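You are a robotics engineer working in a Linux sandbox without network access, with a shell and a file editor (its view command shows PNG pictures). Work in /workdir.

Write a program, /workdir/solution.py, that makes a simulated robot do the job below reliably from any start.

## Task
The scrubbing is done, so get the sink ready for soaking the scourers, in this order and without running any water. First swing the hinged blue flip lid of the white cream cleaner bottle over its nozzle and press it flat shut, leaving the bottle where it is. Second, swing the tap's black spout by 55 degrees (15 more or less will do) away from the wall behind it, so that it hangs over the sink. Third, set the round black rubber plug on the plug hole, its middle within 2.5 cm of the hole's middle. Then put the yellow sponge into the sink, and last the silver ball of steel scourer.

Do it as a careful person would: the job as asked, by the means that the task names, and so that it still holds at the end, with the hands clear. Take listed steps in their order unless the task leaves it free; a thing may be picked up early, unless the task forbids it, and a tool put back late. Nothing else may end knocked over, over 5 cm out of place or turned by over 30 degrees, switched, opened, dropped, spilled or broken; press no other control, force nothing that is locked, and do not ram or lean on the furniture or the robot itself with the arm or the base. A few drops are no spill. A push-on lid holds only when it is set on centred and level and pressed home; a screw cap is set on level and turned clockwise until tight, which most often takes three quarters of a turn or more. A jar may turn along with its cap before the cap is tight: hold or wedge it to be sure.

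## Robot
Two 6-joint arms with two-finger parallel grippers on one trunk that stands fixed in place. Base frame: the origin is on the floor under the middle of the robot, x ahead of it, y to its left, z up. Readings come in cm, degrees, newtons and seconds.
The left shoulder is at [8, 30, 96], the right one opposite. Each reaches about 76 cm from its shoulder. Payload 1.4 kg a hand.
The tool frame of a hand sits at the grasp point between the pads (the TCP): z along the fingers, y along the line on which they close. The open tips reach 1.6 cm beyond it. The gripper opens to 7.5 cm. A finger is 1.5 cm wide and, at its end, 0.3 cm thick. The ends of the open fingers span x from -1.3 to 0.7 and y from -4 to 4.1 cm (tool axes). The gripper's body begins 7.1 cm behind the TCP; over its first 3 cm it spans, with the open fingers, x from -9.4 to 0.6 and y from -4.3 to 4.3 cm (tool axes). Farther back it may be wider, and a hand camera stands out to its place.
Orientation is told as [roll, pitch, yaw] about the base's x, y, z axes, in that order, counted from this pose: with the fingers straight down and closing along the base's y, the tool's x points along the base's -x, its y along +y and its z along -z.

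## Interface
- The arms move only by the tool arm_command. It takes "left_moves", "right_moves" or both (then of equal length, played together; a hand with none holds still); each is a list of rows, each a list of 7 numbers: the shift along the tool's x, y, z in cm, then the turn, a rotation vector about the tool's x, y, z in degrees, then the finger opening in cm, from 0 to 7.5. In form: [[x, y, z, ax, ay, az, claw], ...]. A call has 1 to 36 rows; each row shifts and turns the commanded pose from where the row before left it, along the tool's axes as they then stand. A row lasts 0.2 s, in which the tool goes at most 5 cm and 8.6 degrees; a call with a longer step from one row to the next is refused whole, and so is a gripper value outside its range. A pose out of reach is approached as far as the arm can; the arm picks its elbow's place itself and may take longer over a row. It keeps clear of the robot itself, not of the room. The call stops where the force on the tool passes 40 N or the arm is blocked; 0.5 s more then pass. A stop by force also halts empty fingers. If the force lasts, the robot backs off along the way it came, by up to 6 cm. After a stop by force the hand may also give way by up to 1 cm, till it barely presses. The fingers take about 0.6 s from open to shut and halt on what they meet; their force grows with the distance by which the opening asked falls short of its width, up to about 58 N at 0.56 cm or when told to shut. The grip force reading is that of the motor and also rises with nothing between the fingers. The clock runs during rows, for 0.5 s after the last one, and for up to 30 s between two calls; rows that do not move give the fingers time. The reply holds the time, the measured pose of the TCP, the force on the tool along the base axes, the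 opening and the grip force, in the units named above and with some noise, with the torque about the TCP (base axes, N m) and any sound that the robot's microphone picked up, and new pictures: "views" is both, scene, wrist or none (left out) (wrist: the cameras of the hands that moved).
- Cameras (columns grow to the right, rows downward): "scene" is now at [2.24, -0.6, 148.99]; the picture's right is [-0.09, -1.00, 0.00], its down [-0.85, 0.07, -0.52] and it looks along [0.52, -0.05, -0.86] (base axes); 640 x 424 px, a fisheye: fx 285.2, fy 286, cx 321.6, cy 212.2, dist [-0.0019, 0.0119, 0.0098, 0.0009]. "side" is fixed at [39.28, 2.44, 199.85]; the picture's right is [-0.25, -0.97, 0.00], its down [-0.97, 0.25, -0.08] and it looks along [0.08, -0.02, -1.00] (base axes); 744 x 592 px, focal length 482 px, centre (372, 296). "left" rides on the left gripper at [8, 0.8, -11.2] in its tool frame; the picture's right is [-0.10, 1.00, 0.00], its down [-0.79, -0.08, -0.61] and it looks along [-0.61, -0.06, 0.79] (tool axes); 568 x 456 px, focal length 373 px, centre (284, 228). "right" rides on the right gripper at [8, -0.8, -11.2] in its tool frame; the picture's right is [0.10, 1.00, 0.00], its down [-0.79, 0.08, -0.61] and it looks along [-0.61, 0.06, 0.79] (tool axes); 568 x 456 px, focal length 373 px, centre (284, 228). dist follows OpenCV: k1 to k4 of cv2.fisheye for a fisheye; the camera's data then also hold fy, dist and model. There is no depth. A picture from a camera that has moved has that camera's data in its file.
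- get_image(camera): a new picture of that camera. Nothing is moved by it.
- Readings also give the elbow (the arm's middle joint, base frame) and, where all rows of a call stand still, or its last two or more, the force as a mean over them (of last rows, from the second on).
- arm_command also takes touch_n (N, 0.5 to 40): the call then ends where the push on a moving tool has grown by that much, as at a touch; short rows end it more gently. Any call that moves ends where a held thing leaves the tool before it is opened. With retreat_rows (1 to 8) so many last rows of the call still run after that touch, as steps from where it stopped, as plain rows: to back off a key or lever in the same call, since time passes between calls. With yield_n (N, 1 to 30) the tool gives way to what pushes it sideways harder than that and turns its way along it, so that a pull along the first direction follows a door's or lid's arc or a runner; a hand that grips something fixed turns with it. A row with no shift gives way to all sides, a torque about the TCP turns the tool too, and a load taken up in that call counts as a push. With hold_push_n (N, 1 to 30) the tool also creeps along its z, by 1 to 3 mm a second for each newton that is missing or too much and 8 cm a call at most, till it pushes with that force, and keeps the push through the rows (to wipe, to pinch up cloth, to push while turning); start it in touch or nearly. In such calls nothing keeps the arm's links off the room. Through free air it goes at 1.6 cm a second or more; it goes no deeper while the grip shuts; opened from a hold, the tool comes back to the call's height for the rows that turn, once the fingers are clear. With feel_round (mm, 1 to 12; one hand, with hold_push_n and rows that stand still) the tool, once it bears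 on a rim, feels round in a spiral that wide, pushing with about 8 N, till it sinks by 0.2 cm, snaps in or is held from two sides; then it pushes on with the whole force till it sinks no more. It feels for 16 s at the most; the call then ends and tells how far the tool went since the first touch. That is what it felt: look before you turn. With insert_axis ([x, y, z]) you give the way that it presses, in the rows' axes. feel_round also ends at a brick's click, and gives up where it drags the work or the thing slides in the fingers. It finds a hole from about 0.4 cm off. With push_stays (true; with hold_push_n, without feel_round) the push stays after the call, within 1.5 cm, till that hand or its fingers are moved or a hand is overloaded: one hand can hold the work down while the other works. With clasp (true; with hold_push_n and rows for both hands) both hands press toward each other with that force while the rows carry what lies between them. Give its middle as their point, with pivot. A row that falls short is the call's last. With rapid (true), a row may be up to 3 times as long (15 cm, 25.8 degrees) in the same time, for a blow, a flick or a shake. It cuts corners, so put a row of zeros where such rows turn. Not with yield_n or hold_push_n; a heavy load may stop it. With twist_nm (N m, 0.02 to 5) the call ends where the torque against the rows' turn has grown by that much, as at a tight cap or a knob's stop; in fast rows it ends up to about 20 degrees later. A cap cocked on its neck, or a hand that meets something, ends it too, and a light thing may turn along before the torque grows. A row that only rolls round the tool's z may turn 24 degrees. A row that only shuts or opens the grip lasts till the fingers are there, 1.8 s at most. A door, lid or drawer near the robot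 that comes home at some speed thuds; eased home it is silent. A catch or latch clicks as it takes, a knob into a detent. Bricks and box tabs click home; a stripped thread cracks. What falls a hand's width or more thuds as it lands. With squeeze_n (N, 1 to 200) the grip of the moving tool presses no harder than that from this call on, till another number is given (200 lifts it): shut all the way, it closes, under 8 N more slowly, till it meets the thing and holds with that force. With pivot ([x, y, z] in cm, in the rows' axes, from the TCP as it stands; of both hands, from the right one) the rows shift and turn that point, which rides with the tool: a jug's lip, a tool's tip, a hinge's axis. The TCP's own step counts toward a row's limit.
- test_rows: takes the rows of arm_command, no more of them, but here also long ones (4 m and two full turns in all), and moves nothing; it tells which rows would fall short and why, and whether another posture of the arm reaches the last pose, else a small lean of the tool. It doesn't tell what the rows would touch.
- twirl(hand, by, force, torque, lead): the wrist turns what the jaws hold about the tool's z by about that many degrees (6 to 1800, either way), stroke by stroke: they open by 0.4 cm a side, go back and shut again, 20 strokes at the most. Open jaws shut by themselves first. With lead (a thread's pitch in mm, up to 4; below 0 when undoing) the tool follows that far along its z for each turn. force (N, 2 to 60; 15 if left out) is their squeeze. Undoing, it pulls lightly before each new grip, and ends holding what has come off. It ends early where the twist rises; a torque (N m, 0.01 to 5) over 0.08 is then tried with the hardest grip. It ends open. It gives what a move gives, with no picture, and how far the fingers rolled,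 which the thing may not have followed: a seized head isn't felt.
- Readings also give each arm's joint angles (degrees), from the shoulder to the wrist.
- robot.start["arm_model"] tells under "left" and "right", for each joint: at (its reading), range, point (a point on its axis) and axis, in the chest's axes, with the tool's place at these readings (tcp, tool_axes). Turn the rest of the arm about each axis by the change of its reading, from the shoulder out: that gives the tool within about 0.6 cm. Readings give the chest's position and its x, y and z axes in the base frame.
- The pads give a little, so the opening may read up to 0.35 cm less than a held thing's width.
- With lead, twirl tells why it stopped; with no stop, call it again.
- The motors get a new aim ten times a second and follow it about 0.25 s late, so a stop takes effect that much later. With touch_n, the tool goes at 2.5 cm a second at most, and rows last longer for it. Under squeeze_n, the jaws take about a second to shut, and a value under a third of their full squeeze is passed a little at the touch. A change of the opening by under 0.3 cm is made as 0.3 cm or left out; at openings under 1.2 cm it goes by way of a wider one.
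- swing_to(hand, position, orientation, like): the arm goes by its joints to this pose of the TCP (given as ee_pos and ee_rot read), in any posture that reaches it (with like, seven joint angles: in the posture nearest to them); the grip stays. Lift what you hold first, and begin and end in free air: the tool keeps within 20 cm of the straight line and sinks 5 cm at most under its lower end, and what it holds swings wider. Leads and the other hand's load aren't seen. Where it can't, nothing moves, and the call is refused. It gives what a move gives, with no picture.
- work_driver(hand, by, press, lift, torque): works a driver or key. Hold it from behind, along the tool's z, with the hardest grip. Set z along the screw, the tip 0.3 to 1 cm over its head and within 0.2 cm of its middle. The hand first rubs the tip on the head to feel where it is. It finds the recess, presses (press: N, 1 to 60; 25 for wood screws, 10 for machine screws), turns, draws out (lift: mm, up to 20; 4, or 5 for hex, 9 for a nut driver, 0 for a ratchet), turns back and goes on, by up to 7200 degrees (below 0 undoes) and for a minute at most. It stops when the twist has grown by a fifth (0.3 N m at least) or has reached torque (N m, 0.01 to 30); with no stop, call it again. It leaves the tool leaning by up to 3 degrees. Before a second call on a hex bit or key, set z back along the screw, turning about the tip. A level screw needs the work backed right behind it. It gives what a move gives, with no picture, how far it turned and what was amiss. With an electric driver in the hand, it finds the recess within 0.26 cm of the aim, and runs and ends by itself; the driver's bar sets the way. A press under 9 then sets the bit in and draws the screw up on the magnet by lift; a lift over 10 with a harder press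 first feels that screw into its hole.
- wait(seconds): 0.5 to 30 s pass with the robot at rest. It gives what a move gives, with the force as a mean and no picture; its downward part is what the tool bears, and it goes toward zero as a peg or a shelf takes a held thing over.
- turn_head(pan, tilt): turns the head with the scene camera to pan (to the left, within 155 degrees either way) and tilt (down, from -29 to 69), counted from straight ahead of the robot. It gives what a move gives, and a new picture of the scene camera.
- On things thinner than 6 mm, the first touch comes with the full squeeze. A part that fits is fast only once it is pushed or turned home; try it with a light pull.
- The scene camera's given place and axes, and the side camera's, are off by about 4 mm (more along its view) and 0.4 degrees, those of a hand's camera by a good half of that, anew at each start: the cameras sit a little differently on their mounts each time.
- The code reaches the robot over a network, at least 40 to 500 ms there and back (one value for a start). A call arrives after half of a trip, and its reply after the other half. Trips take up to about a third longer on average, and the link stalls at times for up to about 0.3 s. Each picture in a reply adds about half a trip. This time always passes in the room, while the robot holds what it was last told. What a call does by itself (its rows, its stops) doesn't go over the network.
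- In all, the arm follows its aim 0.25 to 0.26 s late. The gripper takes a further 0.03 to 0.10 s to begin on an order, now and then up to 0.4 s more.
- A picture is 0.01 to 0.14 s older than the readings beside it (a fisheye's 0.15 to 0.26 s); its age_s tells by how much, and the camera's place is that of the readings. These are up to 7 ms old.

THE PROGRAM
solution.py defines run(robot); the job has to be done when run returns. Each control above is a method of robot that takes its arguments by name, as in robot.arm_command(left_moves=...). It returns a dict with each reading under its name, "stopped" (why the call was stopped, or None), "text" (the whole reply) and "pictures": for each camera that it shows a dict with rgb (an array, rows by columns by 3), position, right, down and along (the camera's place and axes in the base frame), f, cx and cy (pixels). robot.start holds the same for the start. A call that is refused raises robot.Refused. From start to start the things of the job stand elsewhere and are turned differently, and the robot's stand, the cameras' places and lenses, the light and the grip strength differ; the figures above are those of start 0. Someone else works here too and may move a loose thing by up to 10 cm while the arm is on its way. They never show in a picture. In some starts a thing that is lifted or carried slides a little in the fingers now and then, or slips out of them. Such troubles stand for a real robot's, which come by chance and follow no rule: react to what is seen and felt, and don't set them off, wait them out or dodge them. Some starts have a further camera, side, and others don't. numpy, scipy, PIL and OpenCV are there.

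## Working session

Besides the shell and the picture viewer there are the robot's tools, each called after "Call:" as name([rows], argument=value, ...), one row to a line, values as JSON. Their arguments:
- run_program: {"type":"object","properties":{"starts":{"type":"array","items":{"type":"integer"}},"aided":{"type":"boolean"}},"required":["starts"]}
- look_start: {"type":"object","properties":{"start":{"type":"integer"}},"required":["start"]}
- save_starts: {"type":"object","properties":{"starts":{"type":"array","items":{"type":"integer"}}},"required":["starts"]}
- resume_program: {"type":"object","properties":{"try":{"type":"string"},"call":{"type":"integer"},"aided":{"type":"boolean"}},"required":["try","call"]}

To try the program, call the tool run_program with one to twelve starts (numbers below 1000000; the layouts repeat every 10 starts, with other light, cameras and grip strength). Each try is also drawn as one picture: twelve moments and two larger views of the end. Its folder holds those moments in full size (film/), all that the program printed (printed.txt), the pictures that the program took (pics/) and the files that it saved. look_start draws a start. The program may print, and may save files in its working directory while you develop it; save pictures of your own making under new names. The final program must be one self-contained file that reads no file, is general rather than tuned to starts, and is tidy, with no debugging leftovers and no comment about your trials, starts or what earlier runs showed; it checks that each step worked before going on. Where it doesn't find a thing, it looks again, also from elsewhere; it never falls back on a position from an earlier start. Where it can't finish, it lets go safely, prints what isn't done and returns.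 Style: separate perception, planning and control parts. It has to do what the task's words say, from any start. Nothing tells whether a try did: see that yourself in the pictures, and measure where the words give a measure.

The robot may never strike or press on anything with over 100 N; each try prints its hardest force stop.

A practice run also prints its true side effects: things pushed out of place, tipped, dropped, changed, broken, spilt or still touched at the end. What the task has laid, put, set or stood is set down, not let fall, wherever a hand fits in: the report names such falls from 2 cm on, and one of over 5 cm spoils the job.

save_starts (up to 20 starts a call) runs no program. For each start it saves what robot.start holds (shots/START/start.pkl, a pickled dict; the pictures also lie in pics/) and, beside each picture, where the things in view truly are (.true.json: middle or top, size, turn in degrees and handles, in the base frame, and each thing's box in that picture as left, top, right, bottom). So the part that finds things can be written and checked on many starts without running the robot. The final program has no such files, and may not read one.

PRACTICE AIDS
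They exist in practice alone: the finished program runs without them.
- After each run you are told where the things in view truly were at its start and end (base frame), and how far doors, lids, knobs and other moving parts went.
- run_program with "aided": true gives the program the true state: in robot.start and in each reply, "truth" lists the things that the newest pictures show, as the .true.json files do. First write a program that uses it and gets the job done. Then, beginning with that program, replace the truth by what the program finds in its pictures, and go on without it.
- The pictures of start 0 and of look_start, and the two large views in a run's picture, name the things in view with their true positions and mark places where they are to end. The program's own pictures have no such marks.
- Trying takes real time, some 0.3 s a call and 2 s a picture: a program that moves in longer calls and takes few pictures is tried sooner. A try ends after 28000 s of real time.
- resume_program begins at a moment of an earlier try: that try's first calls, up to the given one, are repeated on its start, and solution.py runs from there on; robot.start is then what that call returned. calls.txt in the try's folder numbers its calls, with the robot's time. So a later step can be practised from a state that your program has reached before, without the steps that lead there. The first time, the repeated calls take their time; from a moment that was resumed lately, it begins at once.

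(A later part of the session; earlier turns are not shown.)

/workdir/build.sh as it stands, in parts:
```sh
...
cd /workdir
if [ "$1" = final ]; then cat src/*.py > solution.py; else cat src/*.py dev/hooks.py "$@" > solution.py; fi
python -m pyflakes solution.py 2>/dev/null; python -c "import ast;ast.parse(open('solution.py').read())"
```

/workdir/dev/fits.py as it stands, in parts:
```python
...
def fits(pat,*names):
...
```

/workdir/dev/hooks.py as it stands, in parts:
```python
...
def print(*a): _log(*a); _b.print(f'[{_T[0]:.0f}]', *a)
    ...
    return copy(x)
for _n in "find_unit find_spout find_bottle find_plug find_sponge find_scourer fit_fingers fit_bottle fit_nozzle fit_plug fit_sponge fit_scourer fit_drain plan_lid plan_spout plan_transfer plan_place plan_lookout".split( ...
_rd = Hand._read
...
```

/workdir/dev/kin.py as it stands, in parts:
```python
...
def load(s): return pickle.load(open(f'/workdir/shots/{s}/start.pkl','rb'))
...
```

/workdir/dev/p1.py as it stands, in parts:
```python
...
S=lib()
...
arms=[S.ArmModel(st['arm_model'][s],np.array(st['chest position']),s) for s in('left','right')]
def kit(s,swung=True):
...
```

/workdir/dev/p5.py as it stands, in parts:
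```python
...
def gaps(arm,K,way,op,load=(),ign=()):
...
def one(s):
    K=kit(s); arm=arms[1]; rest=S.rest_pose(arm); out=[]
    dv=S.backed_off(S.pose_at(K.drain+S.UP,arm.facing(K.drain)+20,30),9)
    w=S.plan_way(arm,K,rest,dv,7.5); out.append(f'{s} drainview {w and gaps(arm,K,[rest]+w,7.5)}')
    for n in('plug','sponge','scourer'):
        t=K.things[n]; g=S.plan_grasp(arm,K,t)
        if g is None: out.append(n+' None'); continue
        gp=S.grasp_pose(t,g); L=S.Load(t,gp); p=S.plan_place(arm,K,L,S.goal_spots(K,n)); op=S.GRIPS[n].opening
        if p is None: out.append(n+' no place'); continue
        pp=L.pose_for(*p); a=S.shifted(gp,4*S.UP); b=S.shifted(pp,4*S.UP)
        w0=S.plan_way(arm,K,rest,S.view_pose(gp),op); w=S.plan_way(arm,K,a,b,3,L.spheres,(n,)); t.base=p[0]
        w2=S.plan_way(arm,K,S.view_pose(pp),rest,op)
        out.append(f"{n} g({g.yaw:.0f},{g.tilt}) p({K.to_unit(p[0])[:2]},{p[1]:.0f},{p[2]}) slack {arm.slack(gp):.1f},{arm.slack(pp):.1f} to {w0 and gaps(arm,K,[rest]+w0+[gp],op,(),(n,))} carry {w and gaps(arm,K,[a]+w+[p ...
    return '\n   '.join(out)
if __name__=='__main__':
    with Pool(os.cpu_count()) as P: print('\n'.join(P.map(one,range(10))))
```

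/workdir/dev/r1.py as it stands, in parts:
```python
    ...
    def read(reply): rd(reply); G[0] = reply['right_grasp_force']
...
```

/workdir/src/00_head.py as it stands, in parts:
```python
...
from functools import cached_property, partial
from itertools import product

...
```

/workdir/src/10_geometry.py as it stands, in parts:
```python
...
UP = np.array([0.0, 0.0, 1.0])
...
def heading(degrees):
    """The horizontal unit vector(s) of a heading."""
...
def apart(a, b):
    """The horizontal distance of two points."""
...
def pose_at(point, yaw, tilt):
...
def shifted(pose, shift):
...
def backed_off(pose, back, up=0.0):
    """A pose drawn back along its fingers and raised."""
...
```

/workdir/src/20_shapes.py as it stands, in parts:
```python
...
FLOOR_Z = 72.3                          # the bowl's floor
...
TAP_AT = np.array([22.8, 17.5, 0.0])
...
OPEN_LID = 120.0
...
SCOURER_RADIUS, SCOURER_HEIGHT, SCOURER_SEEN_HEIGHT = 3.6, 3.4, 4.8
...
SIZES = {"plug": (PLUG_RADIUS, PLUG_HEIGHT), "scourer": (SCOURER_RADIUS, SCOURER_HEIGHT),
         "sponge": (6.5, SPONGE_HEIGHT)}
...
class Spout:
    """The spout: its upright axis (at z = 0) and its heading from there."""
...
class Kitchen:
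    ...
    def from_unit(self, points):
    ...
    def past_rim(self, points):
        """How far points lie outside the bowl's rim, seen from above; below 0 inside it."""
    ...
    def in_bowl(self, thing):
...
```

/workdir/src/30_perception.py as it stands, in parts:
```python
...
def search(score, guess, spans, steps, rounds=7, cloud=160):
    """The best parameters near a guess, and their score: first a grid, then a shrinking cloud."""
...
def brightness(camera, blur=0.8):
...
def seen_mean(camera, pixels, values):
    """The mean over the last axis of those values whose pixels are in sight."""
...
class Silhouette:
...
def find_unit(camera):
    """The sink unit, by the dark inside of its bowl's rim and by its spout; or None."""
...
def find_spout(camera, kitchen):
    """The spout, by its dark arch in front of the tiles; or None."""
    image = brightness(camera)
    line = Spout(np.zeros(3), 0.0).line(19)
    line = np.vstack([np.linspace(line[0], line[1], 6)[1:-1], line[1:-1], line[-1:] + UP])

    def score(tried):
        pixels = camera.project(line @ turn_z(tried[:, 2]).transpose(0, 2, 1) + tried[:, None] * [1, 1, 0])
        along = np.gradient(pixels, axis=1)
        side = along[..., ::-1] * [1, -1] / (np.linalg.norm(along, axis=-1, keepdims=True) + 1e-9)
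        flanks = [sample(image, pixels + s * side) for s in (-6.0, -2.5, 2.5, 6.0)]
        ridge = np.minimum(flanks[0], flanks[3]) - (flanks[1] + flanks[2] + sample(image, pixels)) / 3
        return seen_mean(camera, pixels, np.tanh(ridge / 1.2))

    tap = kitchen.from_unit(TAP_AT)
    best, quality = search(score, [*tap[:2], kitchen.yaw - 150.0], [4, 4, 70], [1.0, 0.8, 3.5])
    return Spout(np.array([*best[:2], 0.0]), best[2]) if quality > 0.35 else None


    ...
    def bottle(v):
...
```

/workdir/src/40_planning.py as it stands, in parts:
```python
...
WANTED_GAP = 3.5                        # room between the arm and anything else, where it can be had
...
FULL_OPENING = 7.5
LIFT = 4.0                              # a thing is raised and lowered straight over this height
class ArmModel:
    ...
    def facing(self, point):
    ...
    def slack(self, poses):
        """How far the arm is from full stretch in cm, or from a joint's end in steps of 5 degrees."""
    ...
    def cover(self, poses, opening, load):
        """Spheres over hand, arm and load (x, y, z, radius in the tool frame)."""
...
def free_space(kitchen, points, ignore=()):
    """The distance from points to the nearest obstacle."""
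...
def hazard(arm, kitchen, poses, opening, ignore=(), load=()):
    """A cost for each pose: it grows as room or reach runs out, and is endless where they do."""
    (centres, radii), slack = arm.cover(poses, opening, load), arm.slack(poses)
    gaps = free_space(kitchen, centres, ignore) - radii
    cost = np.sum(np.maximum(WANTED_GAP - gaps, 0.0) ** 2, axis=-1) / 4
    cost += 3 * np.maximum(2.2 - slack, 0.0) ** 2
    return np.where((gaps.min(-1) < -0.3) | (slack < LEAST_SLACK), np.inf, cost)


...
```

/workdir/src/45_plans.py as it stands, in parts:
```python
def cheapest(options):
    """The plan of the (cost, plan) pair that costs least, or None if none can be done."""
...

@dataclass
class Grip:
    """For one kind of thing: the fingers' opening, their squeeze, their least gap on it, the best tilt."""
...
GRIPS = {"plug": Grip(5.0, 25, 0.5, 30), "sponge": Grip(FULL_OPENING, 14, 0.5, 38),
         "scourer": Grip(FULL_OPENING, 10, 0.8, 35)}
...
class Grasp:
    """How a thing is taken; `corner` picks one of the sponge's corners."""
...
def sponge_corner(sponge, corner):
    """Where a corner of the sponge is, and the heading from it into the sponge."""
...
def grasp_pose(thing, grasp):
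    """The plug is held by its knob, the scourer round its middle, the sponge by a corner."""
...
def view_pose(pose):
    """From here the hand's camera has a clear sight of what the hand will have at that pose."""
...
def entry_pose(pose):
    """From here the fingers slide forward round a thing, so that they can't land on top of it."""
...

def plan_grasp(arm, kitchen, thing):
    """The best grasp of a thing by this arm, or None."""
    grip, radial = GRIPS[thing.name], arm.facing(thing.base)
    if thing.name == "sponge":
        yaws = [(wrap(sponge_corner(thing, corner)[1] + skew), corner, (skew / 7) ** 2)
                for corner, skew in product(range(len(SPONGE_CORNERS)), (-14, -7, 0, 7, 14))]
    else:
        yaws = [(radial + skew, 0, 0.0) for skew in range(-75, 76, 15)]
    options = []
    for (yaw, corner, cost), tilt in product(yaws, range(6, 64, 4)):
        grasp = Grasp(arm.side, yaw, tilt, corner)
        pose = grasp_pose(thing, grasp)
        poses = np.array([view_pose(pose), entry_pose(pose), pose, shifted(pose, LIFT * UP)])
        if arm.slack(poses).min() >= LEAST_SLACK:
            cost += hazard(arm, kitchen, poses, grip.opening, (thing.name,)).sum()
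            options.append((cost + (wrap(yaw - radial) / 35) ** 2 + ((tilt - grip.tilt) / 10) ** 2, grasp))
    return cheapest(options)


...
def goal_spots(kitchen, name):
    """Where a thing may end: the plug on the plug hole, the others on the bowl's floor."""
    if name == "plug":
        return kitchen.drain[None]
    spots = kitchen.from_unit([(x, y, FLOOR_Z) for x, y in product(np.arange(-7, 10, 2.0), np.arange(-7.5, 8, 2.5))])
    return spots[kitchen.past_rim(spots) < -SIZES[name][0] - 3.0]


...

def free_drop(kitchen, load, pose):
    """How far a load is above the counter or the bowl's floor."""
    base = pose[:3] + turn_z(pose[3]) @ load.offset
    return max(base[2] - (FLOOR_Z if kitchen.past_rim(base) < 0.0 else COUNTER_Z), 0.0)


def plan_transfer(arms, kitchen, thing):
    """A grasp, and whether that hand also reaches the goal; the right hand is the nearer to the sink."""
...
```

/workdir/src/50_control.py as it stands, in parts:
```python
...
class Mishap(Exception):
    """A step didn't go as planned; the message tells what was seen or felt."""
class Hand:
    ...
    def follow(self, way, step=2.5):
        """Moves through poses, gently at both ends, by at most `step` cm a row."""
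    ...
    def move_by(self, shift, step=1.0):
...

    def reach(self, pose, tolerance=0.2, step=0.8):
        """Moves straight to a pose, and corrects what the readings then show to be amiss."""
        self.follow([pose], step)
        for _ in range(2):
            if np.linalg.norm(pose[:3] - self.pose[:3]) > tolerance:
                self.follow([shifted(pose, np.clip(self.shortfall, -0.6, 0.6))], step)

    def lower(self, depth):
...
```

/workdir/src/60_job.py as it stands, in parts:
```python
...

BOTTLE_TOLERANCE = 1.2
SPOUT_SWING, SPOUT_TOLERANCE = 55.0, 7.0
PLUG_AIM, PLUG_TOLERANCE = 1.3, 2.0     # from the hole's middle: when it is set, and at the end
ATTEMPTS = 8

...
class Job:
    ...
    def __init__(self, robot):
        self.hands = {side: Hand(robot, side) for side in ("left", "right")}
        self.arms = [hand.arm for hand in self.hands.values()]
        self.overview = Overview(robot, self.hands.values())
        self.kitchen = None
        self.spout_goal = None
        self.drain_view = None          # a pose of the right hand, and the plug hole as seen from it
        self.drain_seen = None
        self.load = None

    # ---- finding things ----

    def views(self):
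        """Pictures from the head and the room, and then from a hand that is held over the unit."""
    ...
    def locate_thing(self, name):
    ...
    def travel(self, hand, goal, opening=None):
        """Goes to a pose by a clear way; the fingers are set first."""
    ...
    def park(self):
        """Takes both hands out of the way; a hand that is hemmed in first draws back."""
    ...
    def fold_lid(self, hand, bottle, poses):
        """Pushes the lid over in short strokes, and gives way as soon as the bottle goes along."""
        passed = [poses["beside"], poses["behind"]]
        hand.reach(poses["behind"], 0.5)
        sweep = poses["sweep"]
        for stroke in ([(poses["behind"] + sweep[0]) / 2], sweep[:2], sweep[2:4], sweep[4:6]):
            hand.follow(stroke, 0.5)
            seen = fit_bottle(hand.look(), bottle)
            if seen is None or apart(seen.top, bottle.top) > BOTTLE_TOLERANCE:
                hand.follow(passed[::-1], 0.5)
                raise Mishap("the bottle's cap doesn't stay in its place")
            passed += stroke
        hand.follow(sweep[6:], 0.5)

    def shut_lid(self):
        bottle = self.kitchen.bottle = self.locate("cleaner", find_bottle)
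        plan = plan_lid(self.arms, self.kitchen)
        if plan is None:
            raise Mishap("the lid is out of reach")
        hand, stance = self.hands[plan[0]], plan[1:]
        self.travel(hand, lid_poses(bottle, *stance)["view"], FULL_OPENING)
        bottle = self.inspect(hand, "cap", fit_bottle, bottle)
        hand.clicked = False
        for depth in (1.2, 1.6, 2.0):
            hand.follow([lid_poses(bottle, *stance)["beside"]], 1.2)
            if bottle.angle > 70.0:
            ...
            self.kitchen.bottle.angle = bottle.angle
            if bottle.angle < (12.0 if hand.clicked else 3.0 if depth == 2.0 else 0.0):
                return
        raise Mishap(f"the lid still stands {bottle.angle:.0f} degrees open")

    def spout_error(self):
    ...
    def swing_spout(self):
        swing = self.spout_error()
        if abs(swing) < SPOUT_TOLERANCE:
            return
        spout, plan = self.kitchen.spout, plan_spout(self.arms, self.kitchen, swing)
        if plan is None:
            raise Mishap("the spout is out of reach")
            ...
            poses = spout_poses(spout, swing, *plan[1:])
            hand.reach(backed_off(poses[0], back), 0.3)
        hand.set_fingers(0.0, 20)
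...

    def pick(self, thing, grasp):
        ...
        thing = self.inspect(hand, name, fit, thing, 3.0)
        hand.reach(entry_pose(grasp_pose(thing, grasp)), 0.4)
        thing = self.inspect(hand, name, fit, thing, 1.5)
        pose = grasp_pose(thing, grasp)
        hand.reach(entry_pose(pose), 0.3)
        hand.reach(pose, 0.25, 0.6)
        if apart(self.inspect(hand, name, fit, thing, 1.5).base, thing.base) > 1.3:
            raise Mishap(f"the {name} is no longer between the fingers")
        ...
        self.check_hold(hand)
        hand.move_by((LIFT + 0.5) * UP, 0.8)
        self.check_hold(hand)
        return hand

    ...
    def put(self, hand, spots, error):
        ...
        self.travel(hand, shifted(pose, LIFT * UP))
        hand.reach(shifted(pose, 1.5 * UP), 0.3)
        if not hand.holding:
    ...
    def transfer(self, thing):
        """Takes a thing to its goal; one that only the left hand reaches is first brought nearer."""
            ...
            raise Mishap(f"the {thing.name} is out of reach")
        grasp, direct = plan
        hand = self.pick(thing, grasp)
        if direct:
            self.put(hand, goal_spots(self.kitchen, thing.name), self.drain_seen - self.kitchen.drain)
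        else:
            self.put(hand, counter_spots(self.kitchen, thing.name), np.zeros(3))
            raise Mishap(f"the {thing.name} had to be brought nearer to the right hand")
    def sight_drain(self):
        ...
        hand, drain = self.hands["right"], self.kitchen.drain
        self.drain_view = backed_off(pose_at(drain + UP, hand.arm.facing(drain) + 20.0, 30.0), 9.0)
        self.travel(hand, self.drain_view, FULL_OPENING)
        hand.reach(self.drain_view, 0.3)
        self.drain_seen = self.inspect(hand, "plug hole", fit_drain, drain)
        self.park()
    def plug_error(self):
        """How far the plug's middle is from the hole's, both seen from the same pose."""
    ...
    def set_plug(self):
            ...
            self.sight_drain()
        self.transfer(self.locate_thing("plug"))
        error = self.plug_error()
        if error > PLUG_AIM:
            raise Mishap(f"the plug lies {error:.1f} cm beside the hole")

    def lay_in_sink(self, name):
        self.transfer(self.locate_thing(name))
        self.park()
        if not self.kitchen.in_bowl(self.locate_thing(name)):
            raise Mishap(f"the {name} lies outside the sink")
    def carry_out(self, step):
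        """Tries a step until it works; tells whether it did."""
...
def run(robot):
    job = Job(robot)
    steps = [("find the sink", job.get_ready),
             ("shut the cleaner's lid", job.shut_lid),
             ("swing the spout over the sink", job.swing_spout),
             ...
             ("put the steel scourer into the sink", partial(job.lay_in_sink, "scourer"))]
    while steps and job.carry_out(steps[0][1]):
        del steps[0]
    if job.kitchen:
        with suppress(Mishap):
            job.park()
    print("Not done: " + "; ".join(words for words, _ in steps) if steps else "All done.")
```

View /workdir/runs/015_start3/film.png

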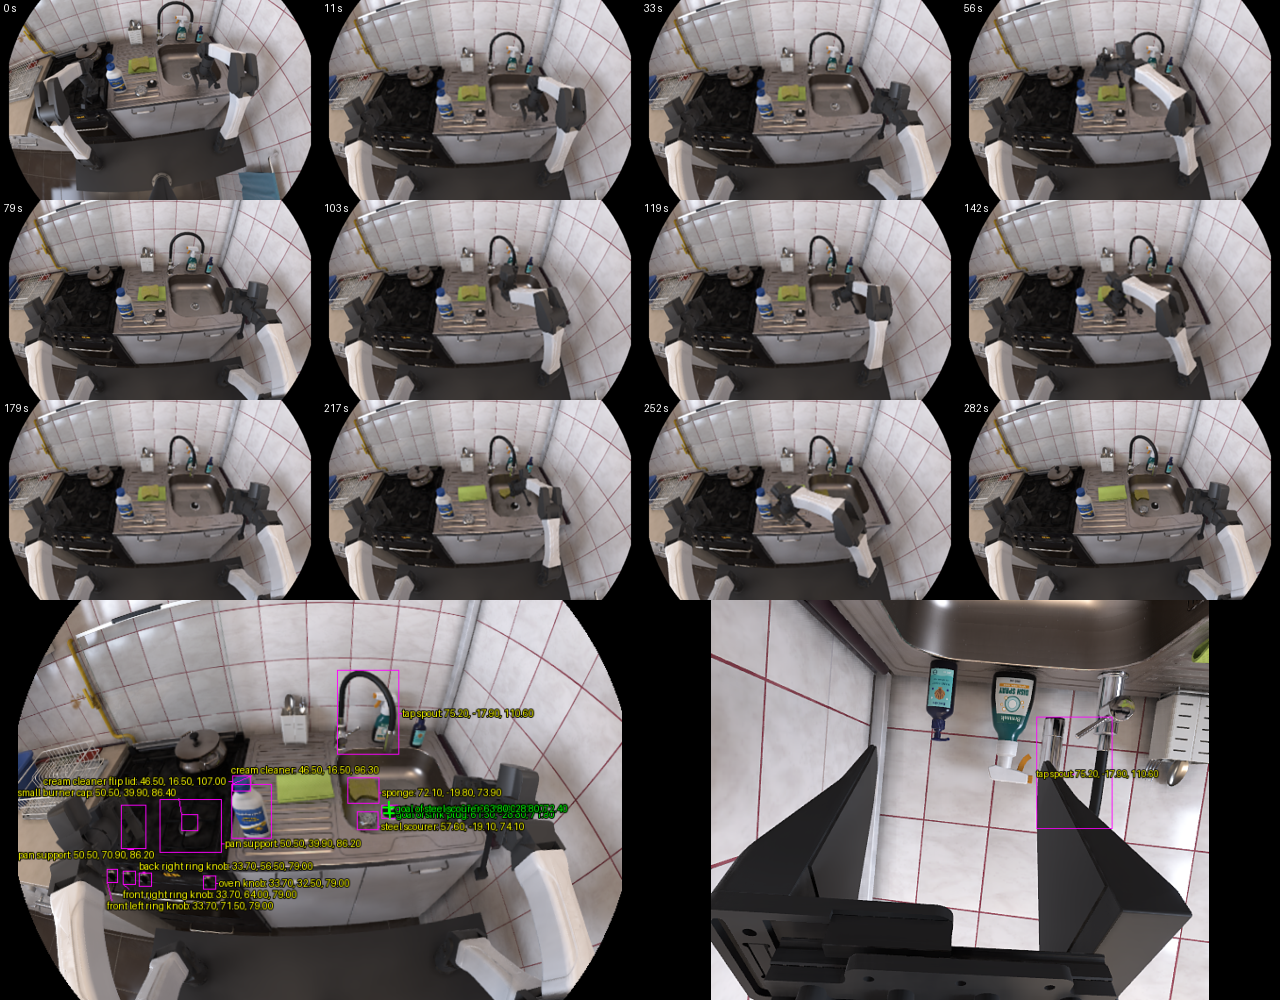

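```bash
cd /workdir && cat > dev/p7.py <<'E'
import sys; sys.path.insert(0,'dev')
from p1 import *
arm=arms[1]
for s in (9,2,1):
    K=kit(s); t=K.things['sponge']; print(s)
    for corner,sk in ((0,0),(0,14),(1,14),(1,28)):
      for tilt in range(38,62,4):
        g=S.Grasp('right',S.sponge_corner(t,corner)[1]+sk,tilt,corner); p=S.grasp_pose(t,g)
        P=np.array([S.view_pose(p),S.entry_pose(p),p,S.shifted(p,4*S.UP)])
        c,r=arm.cover(P,7.5,()); G=S.free_space(K,c,('sponge',))-r
        print('  ',corner,sk,tilt,'slack',arm.slack(P),'cam gap',G[:,4],'haz',S.hazard(arm,K,P,7.5,('sponge',)))
E
OMP_NUM_THREADS=1 python dev/p7.py | head -50
```

```text
9
   0 0 38 slack [-2.55 -1.8  -4.3  -5.47] cam gap [10.3   5.76  4.59  7.61] haz [inf inf inf inf]
   0 0 42 slack [-0.47 -0.15 -2.65 -3.8 ] cam gap [9.32 4.76 4.06 6.87] haz [inf inf inf inf]
   0 0 46 slack [ 1.58  1.47 -1.04 -2.15] cam gap [8.02 3.75 3.05 6.16] haz [1.16 2.    inf  inf]
   0 0 50 slack [ 3.57  3.05  0.51 -0.55] cam gap [6.68 2.73 2.03 5.46] haz [0.   0.52  inf  inf]
   0 0 54 slack [5.5  4.56 2.   1.  ] cam gap [5.32 1.7  1.   4.8 ] haz [0.   1.19 2.79 4.35]
   0 0 58 slack [7.34 6.   3.41 2.48] cam gap [ 3.95  0.67 -0.03  3.97] haz [0.   2.45 4.15 0.  ]
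   0 14 38 slack [-2.76 -2.   -4.45 -5.62] cam gap [10.59  5.76  5.06  9.06] haz [inf inf inf inf]
   0 14 42 slack [-0.71 -0.37 -2.82 -3.96] cam gap [9.32 4.76 4.06 8.06] haz [inf inf inf inf]
   0 14 46 slack [ 1.31  1.24 -1.23 -2.34] cam gap [8.02 3.75 3.05 7.05] haz [2.37 3.24  inf  inf]
   0 14 50 slack [ 3.28  2.79  0.31 -0.75] cam gap [6.68 2.73 2.03 6.03] haz [0.   0.58  inf  inf]
   0 14 54 slack [5.19 4.29 1.79 0.78] cam gap [5.32 1.7  1.   5.  ] haz [0.   1.28 3.19  inf]
   0 14 58 slack [7.01 5.71 3.19 2.25] cam gap [ 3.95  0.87 -0.03  3.97] haz [0.   2.28 4.16 0.  ]
   1 14 38 slack [ -9.71  -8.87 -10.65 -11.74] cam gap [6.25 2.08 1.6  5.11] haz [inf inf inf inf]
   1 14 42 slack [ -8.07  -7.55  -9.31 -10.37] cam gap [5.63 1.07 0.57 4.47] haz [inf inf inf inf]
   1 14 46 slack [-6.45 -6.24 -7.99 -9.02] cam gap [ 4.32  0.05 -0.44  3.45] haz [inf inf inf inf]
   1 14 50 slack [-4.86 -4.95 -6.69 -7.68] cam gap [ 2.99 -0.97 -1.43  2.42] haz [inf inf inf inf]
   1 14 54 slack [-3.31 -3.69 -5.43 -6.36] cam gap [ 1.63 -2.   -2.33  1.4 ] haz [inf inf inf inf]
   1 14 58 slack [-1.8  -2.47 -4.21 -5.08] cam gap [ 0.27 -3.03 -2.89  0.4 ] haz [inf inf inf inf]
   1 28 38 slack [ -7.65  -6.93  -9.16 -10.26] cam gap [7.12 2.53 2.07 5.92] haz [inf inf inf inf]
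   1 28 42 slack [-5.74 -5.4  -7.64 -8.7 ] cam gap [5.89 1.58 1.24 5.  ] haz [inf inf inf inf]
   1 28 46 slack [-3.86 -3.91 -6.14 -7.17] cam gap [4.67 0.65 0.42 4.05] haz [inf inf inf inf]
   1 28 50 slack [-2.03 -2.45 -4.69 -5.68] cam gap [ 3.46 -0.22 -0.37  3.08] haz [inf inf inf inf]
   1 28 54 slack [-0.26 -1.04 -3.29 -4.22] cam gap [ 2.28 -0.99 -0.99  2.13] haz [inf inf inf inf]
   1 28 58 slack [ 1.44  0.3  -1.96 -2.83] cam gap [ 1.16 -1.54 -1.3   1.2 ] haz [3.31  inf  inf  inf]
2
   0 0 38 slack [ 0.1   0.93 -1.55 -2.78] cam gap [8.58 4.47 4.28 7.38] haz [ inf 5.35  inf  inf]
   0 0 42 slack [ 2.19  2.6   0.11 -1.1 ] cam gap [7.55 3.78 3.57 6.5 ] haz [0.   0.47  inf  inf]
   0 0 46 slack [4.26 4.23 1.72 0.55] cam gap [6.56 3.15 2.95 5.64] haz [0.   0.44 2.05  inf]
   0 0 50 slack [6.27 5.82 3.29 2.17] cam gap [5.62 2.62 2.03 4.83] haz [0.   0.55 1.74 0.  ]
   0 0 54 slack [8.22 7.34 4.79 3.73] cam gap [4.75 1.7  1.   4.08] haz [0.   1.12 2.68 0.  ]
   0 0 58 slack [10.08  8.8   6.22  5.23] cam gap [ 3.95  0.67 -0.03  3.43] haz [0.   2.27 4.15 0.  ]
   0 14 38 slack [-0.37  0.49 -1.88 -3.11] cam gap [10.59  5.76  5.06  9.06] haz [inf inf inf inf]
   0 14 42 slack [ 1.66  2.11 -0.27 -1.47] cam gap [9.32 4.76 4.06 8.06] haz [0.88 0.49  inf  inf]
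   0 14 46 slack [3.66 3.7  1.31 0.14] cam gap [8.02 3.75 3.05 7.05] haz [0.   0.41 3.73  inf]
   0 14 50 slack [5.62 5.24 2.84 1.72] cam gap [6.68 2.73 2.03 6.03] haz [0.   0.51 1.74 0.69]
   0 14 54 slack [7.52 6.74 4.31 3.25] cam gap [5.32 1.7  1.   5.  ] haz [0.   1.12 2.68 0.  ]
   0 14 58 slack [9.33 8.16 5.72 4.73] cam gap [ 3.95  0.87 -0.03  3.97] haz [0.   1.99 4.13 0.  ]
   1 14 38 slack [-6.23 -5.34 -7.21 -8.35] cam gap [6.25 2.08 1.6  5.11] haz [inf inf inf inf]
   1 14 42 slack [-4.52 -3.96 -5.82 -6.94] cam gap [5.63 1.07 0.57 4.47] haz [inf inf inf inf]
   1 14 46 slack [-2.83 -2.6  -4.45 -5.53] cam gap [ 4.32  0.05 -0.44  3.45] haz [inf inf inf inf]
   1 14 50 slack [-1.17 -1.26 -3.1  -4.14] cam gap [ 2.99 -0.97 -1.43  2.42] haz [inf inf inf inf]
   1 14 54 slack [ 0.45  0.04 -1.8  -2.78] cam gap [ 1.63 -2.   -2.33  1.4 ] haz [inf inf inf inf]
   1 14 58 slack [ 2.02  1.3  -0.54 -1.46] cam gap [ 0.27 -3.03 -2.89  0.4 ] haz [6.74  inf  inf  inf]
   1 28 38 slack [-4.36 -3.58 -5.87 -7.02] cam gap [7.12 2.53 2.52 6.07] haz [inf inf inf inf]
   1 28 42 slack [-2.4  -2.02 -4.31 -5.43] cam gap [5.89 1.58 1.67 5.11] haz [inf inf inf inf]
   1 28 46 slack [-0.48 -0.49 -2.78 -3.87] cam gap [4.67 0.65 0.9  4.17] haz [inf inf inf inf]
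   1 28 50 slack [ 1.4   1.01 -1.29 -2.34] cam gap [ 3.46 -0.22  0.24  3.25] haz [1.98 8.08  inf  inf]
   1 28 54 slack [ 3.22  2.45  0.13 -0.85] cam gap [ 2.28 -0.99 -0.24  2.37] haz [0.49  inf  inf  inf]
   1 28 58 slack [4.97 3.83 1.49 0.57] cam gap [ 1.16 -1.54 -0.45  1.54] haz [1.57  inf  inf  inf]
```

```bash
cd /workdir && cat dev/t9.py; ls shots | tr '\n' ' '; grep -h "find_spout\|find_unit\|fit_nozzle" runs/015_start{1,3}/printed.txt runs/014_start0/printed.txt
```

```text
import sys,time; sys.path.insert(0,'dev')
from fits import *
for run,name,c,args,f,t in fits(sys.argv[1],'find_plug','find_spout'):
    K=args[0]; r=S.find_spout(c,K)
    print(run,round(t),name,r and (r.pivot[:2],round(r.yaw,1),r.nozzle(0)[:2]), 'tap by unit', K.from_unit(S.TAP_AT)[:2])
0 1 11 12 13 14 15 16 17 18 19 2 3 4 5 6 7 8 9   [0] find_spout -> None q=[0.0]
  [0] find_unit -> None q=[0.0]
  [0] find_spout -> [79.96 -0.86  0.  ] yaw -97.8 q=[0.72]
  [0] find_unit -> [ 57.41 -17.8   71.9 ] yaw 1.7 spout [79.96 -0.86  0.  ] yaw -97.8 q=[0.72]
  [22] find_spout -> [79.78 -0.84  0.  ] yaw -97.5 q=[0.71]
  [22] find_unit -> [ 56.64 -18.25  71.9 ] yaw -0.1 spout [79.78 -0.84  0.  ] yaw -97.5 q=[0.71]
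  [94] find_spout -> [79.78 -0.83  0.  ] yaw -97.5 q=[0.71]
  [101] fit_nozzle -> [ 76.95 -22.66 101.42] q=[0.75, 0.65]
  [104] fit_nozzle -> [ 76.66 -22.77 101.45] q=[0.74, 0.67]
  [128] find_spout -> [79.67 -0.74  0.  ] yaw -150.5 q=[0.71]
  [0] find_spout -> [ 82.66 -11.07   0.  ] yaw -95.1 q=[0.66]
  [0] find_unit -> [ 61.91 -28.66  71.9 ] yaw -3.9 spout [ 82.66 -11.07   0.  ] yaw -95.1 q=[0.66]
  [16] find_spout -> [ 82.68 -11.1    0.  ] yaw -94.5 q=[0.66]
  [16] find_unit -> [ 61.45 -28.82  71.9 ] yaw -1.4 spout [ 82.68 -11.1    0.  ] yaw -94.5 q=[0.66]
  [79] find_spout -> [ 82.69 -11.09   0.  ] yaw -95.2 q=[0.66]
  [86] fit_nozzle -> [ 80.43 -32.93 103.71] q=[0.73, 0.71]
  [89] fit_nozzle -> [ 80.31 -32.7  103.59] q=[0.72, 0.6]
  [112] find_spout -> [ 83.78 -11.19   0.  ] yaw -148.8 q=[0.66]
  [0] find_spout -> None q=[0.01]
  [0] find_unit -> None q=[0.01]
  [0] find_spout -> None q=[0.0]
  [0] find_unit -> None q=[0.0]
  [0] find_spout -> [82.34 -5.96  0.  ] yaw -97.7 q=[0.68]
  [0] find_unit -> [ 58.53 -23.21  71.9 ] yaw 0.8 spout [82.34 -5.96  0.  ] yaw -97.7 q=[0.68]
  [31] find_spout -> [82.22 -6.01  0.  ] yaw -98.7 q=[0.69]
  [31] find_unit -> [ 57.88 -22.9   71.9 ] yaw 0.8 spout [82.22 -6.01  0.  ] yaw -98.7 q=[0.69]
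```

```bash
cd /workdir && cat > dev/t10.py <<'E'
import sys,time,json; sys.path.insert(0,'dev')
from fits import *
def truth(s):
    T={}
    for f in glob.glob(f'shots/{s%10}/pics/*.true.json'):
        j=json.load(open(f))
        for x in (j if isinstance(j,list) else j.get('things',j)): T[x['name']]=x
    return T
if __name__=='__main__':
  for run,name,c,args,f,t in fits(sys.argv[1],'find_unit'):
    if t<5: continue
    T=truth(int(run.split('start')[1])); K=S.find_unit(c)
    if K is None: print(run,None); continue
    print(run,round(t),'drain err',(K.drain-T['plug hole']['top'])[:2],'yaw %.1f'%K.yaw,'pivot err',(K.spout.pivot-T['tap spout']['pivot'])[:2],'by unit',(K.from_unit(S.TAP_AT)-T['tap spout']['pivot'])[:2],'spout %.1f'%K.spout.yaw)
  print(T['tap spout'])
E
OMP_NUM_THREADS=1 python dev/t10.py '01[4-7]*'
```

```text
014_start0 31 drain err [1.38 0.8 ] yaw 0.8 pivot err [2.92 0.19] by unit [1.14 1.1 ] spout -98.7
014_start3 15 drain err [-0.05  0.12] yaw 0.2 pivot err [-1.81  0.13] by unit [-0.11  0.1 ] spout -94.5
014_start4 26 drain err [-0.12  0.87] yaw -1.0 pivot err [-0.36  0.52] by unit [0.17 0.49] spout -96.8
014_start9 15 drain err [0.12 0.24] yaw -0.9 pivot err [-0.21  0.23] by unit [ 0.39 -0.12] spout -96.6
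015_start1 22 drain err [0.14 0.45] yaw -0.1 pivot err [0.48 0.36] by unit [0.19 0.39] spout -97.5
015_start3 16 drain err [-0.05 -0.02] yaw -1.4 pivot err [-1.62  0.1 ] by unit [ 0.36 -0.67] spout -94.5
015_start9 17 drain err [0.15 0.15] yaw -1.1 pivot err [-0.91  0.24] by unit [ 0.47 -0.27] spout -94.0
016_start1 21 drain err [0.11 0.53] yaw 0.3 pivot err [0.37 0.4 ] by unit [0.04 0.63] spout -97.2
016_start9 14 drain err [0.15 0.21] yaw -1.0 pivot err [0.03 0.16] by unit [ 0.46 -0.21] spout -97.9
017_start1 21 drain err [0.08 0.29] yaw 0.6 pivot err [0.26 0.42] by unit [-0.09  0.51] spout -96.8
017_start2 14 drain err [-0.19  0.2 ] yaw -1.6 pivot err [-1.24  0.35] by unit [ 0.29 -0.45] spout -94.0
017_start3 14 drain err [-0.06  0.07] yaw -0.4 pivot err [-1.97  0.19] by unit [ 0.07 -0.2 ] spout -92.7
017_start9 14 drain err [0.18 0.17] yaw -1.1 pivot err [-0.35  0.19] by unit [ 0.52 -0.28] spout -95.8
{'name': 'tap spout', 'centre': [82.8, -12.4, 110.6], 'handles': [[81.3, -22.7, 102.0]], 'moves': 'turns', 'axis': [0.0, 0.0, 1.0], 'pivot': [84.3, -1.2, 97.0], 'now': 55.0, 'shut_open': [-100.0, 60.0]}
```

```bash
cd /workdir && python - <<'E'
p='src/30_perception.py'; s=open(p).read()
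s=s.replace('''        return seen_mean(camera, pixels, np.tanh(ridge / 1.2))

    tap = kitchen.from_unit(TAP_AT)
    best, quality = search(score, [*tap[:2], kitchen.yaw - 150.0], [4, 4, 70], [1.0, 0.8, 3.5])
''','''        off_tap = np.sum((tried[:, :2] - tap[:2]) ** 2, axis=1)
        return seen_mean(camera, pixels, np.tanh(ridge / 1.2)) - off_tap / PW

    best, quality = search(score, [*tap[:2], kitchen.yaw - 150.0], [1.5, 1.5, 70], [0.5, 0.5, 2.5])
''').replace('''    image = brightness(camera)
    line = Spout(np.zeros(3), 0.0).line(19)
''','''    image, tap = brightness(camera), kitchen.from_unit(TAP_AT)
    line = Spout(np.zeros(3), 0.0).line(19)
''')
open(p,'w').write(s)
E
cat > dev/t11.py <<'E'
import sys; sys.path.insert(0,'dev')
from t10 import *
for run,name,c,args,f,t in fits(sys.argv[1],'find_plug'):
    if t<10 or c.fisheye is None: continue
    K=args[0]; out=[]
    for S.PW in (1000,20,5):
        r=S.find_spout(c,K); out.append(r and '%s %.1f'%((r.pivot-K.from_unit(S.TAP_AT))[:2],r.yaw))
    print(run,round(t),out)
E
OMP_NUM_THREADS=1 python dev/t11.py '01[4-7]*'
```

```text
014_start0 31 ['[ 1.4  -0.85] -97.8', '[ 0.17 -0.54] -94.0', '[ 0.02 -0.37] -94.6']
014_start3 15 ['[-0.32 -0.18] -98.6', '[-0.11 -0.19] -99.8', '[-0.04 -0.12] -100.5']
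014_start4 26 ['[-0.46  0.03] -97.4', '[-0.07 -0.06] -98.6', '[-0.02 -0.01] -98.8']
014_start9 15 ['[-0.04  0.23] -100.4', '[0.02 0.14] -100.7', '[0.01 0.08] -100.8']
015_start1 22 ['[ 0.3  -0.02] -97.5', '[0.03 0.02] -96.5', '[0.01 0.01] -96.4']
015_start1 143 ['[0.12 0.07] -150.5', '[0.09 0.07] -150.5', '[0.04 0.02] -150.6']
015_start1 198 ['[0.11 0.08] -150.5', '[0.08 0.07] -150.5', '[0.04 0.03] -150.6']
015_start1 255 ['[0.11 0.07] -150.5', '[0.09 0.07] -150.5', '[0.04 0.02] -150.6']
015_start1 255 ['[0.13 0.08] -150.5', '[0.09 0.07] -150.5', '[0.05 0.03] -150.6']
015_start1 305 ['[0.13 0.06] -150.5', '[0.09 0.06] -150.5', '[0.04 0.02] -150.6']
015_start3 16 ['[-0.74  0.56] -99.1', '[-0.04  0.29] -101.2', '[0.01 0.14] -100.3']
015_start3 125 ['[-0.86  0.68] -148.7', '[-0.26  0.25] -150.0', '[-0.08  0.03] -150.8']
015_start3 179 ['[-0.8   0.67] -148.8', '[-0.25  0.26] -150.0', '[-0.08  0.03] -150.8']
015_start3 236 ['[-0.86  0.68] -148.8', '[-0.26  0.26] -150.0', '[-0.08  0.04] -150.8']
015_start3 236 ['[-0.74  0.67] -148.7', '[-0.25  0.27] -150.0', '[-0.08  0.03] -150.8']
015_start3 282 ['[-0.51  0.68] -143.5', '[-0.13  0.33] -144.9', '[-0.03  0.06] -145.9']
015_start9 17 ['[-0.83  0.47] -96.0', '[0.02 0.27] -99.7', '[0.01 0.15] -100.3']
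016_start1 21 ['[ 0.33 -0.23] -97.3', '[ 0.01 -0.17] -96.3', '[-0.01 -0.08] -96.3']
016_start9 14 ['[-0.3   0.34] -98.6', '[-0.    0.25] -99.7', '[0.01 0.11] -100.0']
017_start1 21 ['[ 0.25 -0.08] -96.5', '[ 0.05 -0.04] -95.7', '[ 0.01 -0.02] -95.6']
017_start2 14 ['[-1.34  0.79] -95.7', '[-0.03  0.33] -100.1', '[0.02 0.18] -100.2']
017_start3 14 ['[-0.84  0.18] -97.1', '[-0.08 -0.01] -100.2', '[-0.02 -0.01] -100.5']
017_start9 14 ['[-0.06  0.35] -100.1', '[0.03 0.28] -100.6', '[0.01 0.17] -100.7']
```

```bash
cd /workdir && python - <<'E'
def sub(p,*pairs):
    s=open(p).read()
    for a,b in pairs:
        assert s.count(a)==1,(p,a,s.count(a))
        s=s.replace(a,b)
    open(p,'w').write(s)
sub('src/30_perception.py',('off_tap / PW','off_tap / 10'))
sub('src/40_planning.py',
('''    cost = np.sum(np.maximum(WANTED_GAP - gaps, 0.0) ** 2, axis=-1) / 4
''','''    cost = np.sum(np.maximum(WANTED_GAP - gaps, 0.0) ** 2, axis=-1) / 4
    cost += 5 * np.sum(np.maximum(1.2 - gaps[..., radii > 1.8], 0.0) ** 2, axis=-1)
'''))
sub('src/45_plans.py',
('''def plan_grasp(arm''','''def lifted_pose(pose):
    return shifted(pose, LIFT * UP - 0.8 * heading(pose[3]))


def plan_grasp(arm'''),
('range(6, 64, 4)):','range(6, 60, 3)):'),
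('pose, shifted(pose, LIFT * UP)])','pose, lifted_pose(pose)])'),
('''    spots = kitchen.from_unit([(x, y, FLOOR_Z) for x, y in product(np.arange(-7, 10, 2.0), np.arange(-7.5, 8, 2.5))])
    return spots[kitchen.past_rim(spots) < -SIZES[name][0] - 3.0]
''','''    spots = np.array([(x, y, FLOOR_Z) for x, y in product(np.arange(-7, 12, 2.0), np.arange(-8.5, 9, 2.125))])
    if name == "sponge":
        spots = spots[np.linalg.norm(spots[:, :2] - LAST_SPOT, axis=1) > SIZES[name][0] + SCOURER_RADIUS + 2.0]
    spots = kitchen.from_unit(spots)
    return spots[kitchen.past_rim(spots) < -SIZES[name][0] - 2.0]
'''),
('''@dataclass
class Grasp:''','''LAST_SPOT = (1.0, -8.5)                 # in the unit's frame, well clear of the nozzle: kept free for the scourer


@dataclass
class Grasp:'''),
('''def free_drop(''','''def plan_drain_view(arm, kitchen):
    """A pose for looking at the plug hole, much like the one in which the plug is set on it."""
    stances = list(product(range(-30, 46, 15), range(20, 50, 5)))
    poses = np.array([view_pose(pose_at(kitchen.drain + 2 * UP, arm.facing(kitchen.drain) + skew, tilt))
                      for skew, tilt in stances])
    costs = [((skew - 15) / 30) ** 2 + ((tilt - GRIPS["plug"].tilt) / 6) ** 2 for skew, tilt in stances]
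    return cheapest(zip(costs + hazard(arm, kitchen, poses, FULL_OPENING), poses))


def free_drop('''))
sub('src/50_control.py',
('''    def reach(self, pose, tolerance=0.2, step=0.8):
        """Moves straight to a pose, and corrects what the readings then show to be amiss."""
        self.follow([pose], step)
        for _ in range(2):
            if np.linalg.norm(pose[:3] - self.pose[:3]) > tolerance:
                self.follow([shifted(pose, np.clip(self.shortfall, -0.6, 0.6))], step)
''','''    def approach(self, run_up, pose, tolerance=0.4):
        """Comes to a pose from a run-up; a miss that the readings show is made good in a second run."""
        self.follow([run_up, pose], 0.7)
        if np.linalg.norm(self.shortfall) > tolerance:
            self.follow([run_up, shifted(pose, np.clip(self.shortfall, -0.8, 0.8))], 0.7)
'''))
sub('src/60_job.py',
('BOTTLE_TOLERANCE = 1.2\nSPOUT_SWING, SPOUT_TOLERANCE = 55.0, 7.0\nPLUG_AIM, PLUG_TOLERANCE = 1.3, 2.0     # from the hole\'s middle: when it is set, and at the end\n',
 'BOTTLE_TOLERANCE = 1.0\nSPOUT_SWING, SPOUT_TOLERANCE = 55.0, 9.0\nSPOUT_OVERSWING = 1.05                  # the nozzle trails the hand that carries it\nPLUG_TOLERANCE = 1.5\n'),
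('''        self.load = None

    # ---- finding''','''        self.load = None
        self.lid_shut = False
        self.set_down = set()           # the things that a hand has set down at their goals

    # ---- finding'''),
('''        hand.reach(poses["behind"], 0.5)
''','''        hand.approach(*passed, 0.5)
'''),
('''            if seen is None or apart(seen.top, bottle.top) > BOTTLE_TOLERANCE:
                hand.follow(passed[::-1], 0.5)
                raise Mishap("the bottle's cap doesn't stay in its place")
''','''            if seen is None or (bottle.top - seen.top) @ heading(bottle.yaw) > BOTTLE_TOLERANCE:
                hand.follow(passed[::-1], 0.5)
                raise Mishap("the bottle's cap doesn't stay in its place")
            self.kitchen.bottle.angle = min(seen.angle, OPEN_LID)
'''),
('''    def shut_lid(self):
''','''    def shut_lid(self):
        if self.lid_shut:
            return
'''),
('''            if bottle.angle < (12.0 if hand.clicked else 3.0 if depth == 2.0 else 0.0):
                return
''','''            self.lid_shut = bottle.angle < 12.0 if hand.clicked else bottle.angle < 3.0 and depth == 2.0
            if self.lid_shut:
                return
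'''),
('''        swing = self.spout_error()
        if abs(swing) < SPOUT_TOLERANCE:
            return
''','''        swing = self.spout_error()
        if abs(swing) < SPOUT_TOLERANCE:
            return
        swing *= SPOUT_OVERSWING
'''),
('hand.reach(backed_off(poses[0], back), 0.3)','hand.follow([backed_off(poses[0], back)], 0.8)'),
('''        hand.reach(entry_pose(grasp_pose(thing, grasp)), 0.4)
''','''        hand.follow([entry_pose(grasp_pose(thing, grasp))], 0.8)
'''),
('''        hand.reach(entry_pose(pose), 0.3)
        hand.reach(pose, 0.25, 0.6)
''','''        hand.approach(entry_pose(pose), pose)
'''),
('''        hand.move_by((LIFT + 0.5) * UP, 0.8)
''','''        hand.follow([shifted(hand.goal, LIFT / 2 * UP), lifted_pose(hand.goal)], 0.8)
'''),
('hand.reach(shifted(pose, 1.5 * UP), 0.3)','hand.approach(shifted(pose, LIFT * UP), shifted(pose, 1.5 * UP), 0.6)'),
('''        grasp, direct = plan
''','''        grasp, direct = plan
        self.set_down.discard(thing.name)
'''),
('''self.drain_seen - self.kitchen.drain)
''','''self.drain_seen - self.kitchen.drain)
            self.set_down.add(thing.name)
'''),
('''        self.drain_view = backed_off(pose_at(drain + UP, hand.arm.facing(drain) + 20.0, 30.0), 9.0)
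        self.travel(hand, self.drain_view, FULL_OPENING)
        hand.reach(self.drain_view, 0.3)
''','''        self.drain_view = plan_drain_view(hand.arm, self.kitchen)
        if self.drain_view is None:
            raise Mishap("the plug hole is out of reach")
        self.travel(hand, self.drain_view, FULL_OPENING)
'''),
('''        hand.reach(self.drain_view, 0.3)
        plug =''','''        plug ='''),
('''        self.transfer(self.locate_thing("plug"))
        error = self.plug_error()
        if error > PLUG_AIM:
''','''        plug = self.locate_thing("plug")
        if "plug" in self.set_down and np.linalg.norm(plug.base - self.kitchen.drain) < PLUG_TOLERANCE:
            return
        if "plug" not in self.set_down or apart(plug.base, self.kitchen.drain) > 3.0:
            self.transfer(plug)
        error = self.plug_error()
        if error > PLUG_TOLERANCE:
            self.set_down.discard("plug")
'''),
('''        self.transfer(self.locate_thing(name))
        self.park()
''','''        """A thing that has slipped into the bowl is taken up again and set down, if a hand gets at it."""
        thing = self.locate_thing(name)
        if self.kitchen.in_bowl(thing) and (name in self.set_down or not plan_transfer(self.arms, self.kitchen, thing)):
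            return
        self.transfer(thing)
        self.park()
'''),
('''    steps = [("find the sink", job.get_ready),
             ("shut''','''    steps = [("shut'''),
('''    while steps and job.carry_out(steps[0][1]):
        del steps[0]
    if job.kitchen:
        with suppress(Mishap):
            job.park()
    print("Not done: " + "; ".join(words for words, _ in steps) if steps else "All done.")
''','''    left = steps
    if job.carry_out(job.get_ready):
        for _ in range(2):              # the second round checks that all still holds, and mends what doesn't
            left = list(dropwhile(lambda step: job.carry_out(step[1]), steps))
            if left:
                break
        with suppress(Mishap):
            job.park()
    print("Not done: " + "; ".join(words for words, _ in left) if left else "All done.")
'''))
sub('src/00_head.py',('from itertools import product','from itertools import dropwhile, product'))
sub('dev/hooks.py',('plan_place plan_lookout','plan_place plan_lookout plan_drain_view'))
sub('dev/p5.py',("dv=S.backed_off(S.pose_at(K.drain+S.UP,arm.facing(K.drain)+20,30),9)","dv=S.plan_drain_view(arm,K)"),("drainview {w","drainview {dv[3:]} {w"),("a=S.shifted(gp,4*S.UP)","a=S.lifted_pose(gp)"),("range(10)","(0,1,2,3,8,9)"))
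E
./build.sh; grep -n "reach(" src/*; time OMP_NUM_THREADS=1 python dev/p5.py
```

```text
0 drainview [37.11 30.  ] 6.2/1.4
   plug g(42,30) p([0. 0.],37,30) slack 11.6,10.0 to 15.1/3.1 carry 4.1/3.2 back 4.5/1.6
   sponge g(32,39) p([11.    6.38],42,40) slack 2.8,3.8 to 6.3/3.7 carry 2.7/2.8 back 3.7/1.7
   scourer g(51,36) p([ 7.  -8.5],-2,35) slack 11.3,6.6 to 20.4/3.3 carry 4.3/3.3 back 7.7/2.2
1 drainview [42.61 30.  ] 4.9/2.9
   plug g(64,45) p([0. 0.],43,45) slack 2.8,12.7 to 17.9/1.7 carry 4.8/2.6 back 8.1/1.0
   sponge g(32,45) p([11.   8.5],48,45) slack 2.3,3.5 to 8.3/3.3 carry 2.2/2.5 back 3.2/2.2
   scourer g(55,36) p([ 7.  -8.5],3,35) slack 7.5,6.5 to 19.3/3.3 carry 4.7/3.3 back 8.1/2.3
2 drainview [36.47 30.  ] 4.4/2.6
   plug g(55,30) p([0. 0.],36,30) slack 9.1,5.1 to 18.1/3.2 carry 4.1/2.7 back 4.2/2.4
   sponge g(32,48) p([11.    6.38],41,50) slack 2.5,1.9 to 9.3/2.5 carry 4.0/1.2 back 3.5/1.2
   scourer g(47,36) p([ 5.  -8.5],-2,35) slack 8.2,3.6 to 19.3/3.3 carry 4.6/2.6 back 7.8/2.2
3 drainview [46.24 30.  ] 5.2/3.2
   plug g(49,30) p([0. 0.],31,30) slack 8.6,5.4 to 17.8/2.2 carry 4.0/2.2 back 4.8/0.8
   sponge g(32,42) p([9.  8.5],39,45) slack 2.5,2.9 to 9.0/3.6 carry 2.2/1.8 back 3.6/2.5
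   scourer g(43,36) p([ 5.  -8.5],-7,35) slack 11.5,3.2 to 20.1/3.3 carry 4.3/1.9 back 7.8/2.4
8 drainview [46.24 30.  ] 5.2/3.2
   plug g(49,30) p([0. 0.],31,30) slack 4.6,5.4 to 13.6/2.8 carry 4.0/2.2 back 4.8/0.8
   sponge g(32,42) p([9.  8.5],39,45) slack 2.5,2.9 to 9.0/3.6 carry 2.2/1.8 back 3.6/2.5
   scourer g(43,36) p([ 5.  -8.5],-7,35) slack 11.5,3.2 to 20.1/3.3 carry 4.3/1.9 back 7.8/2.4
9 drainview [41.51 30.  ] 6.2/1.0
   plug g(58,36) p([0. 0.],42,35) slack 3.5,6.0 to 15.7/2.3 carry 5.2/2.5 back 5.4/2.5
   sponge g(32,54) p([11.    6.38],30,50) slack 2.0,3.5 to 8.5/1.0 carry 2.7/1.2 back 3.9/0.8
   scourer g(51,36) p([ 5.  -8.5],3,35) slack 4.6,3.5 to 18.6/3.3 carry 4.6/2.9 back 8.0/2.2
real	0m58.551s
user	1m37.125s
sys	0m12.495s
```

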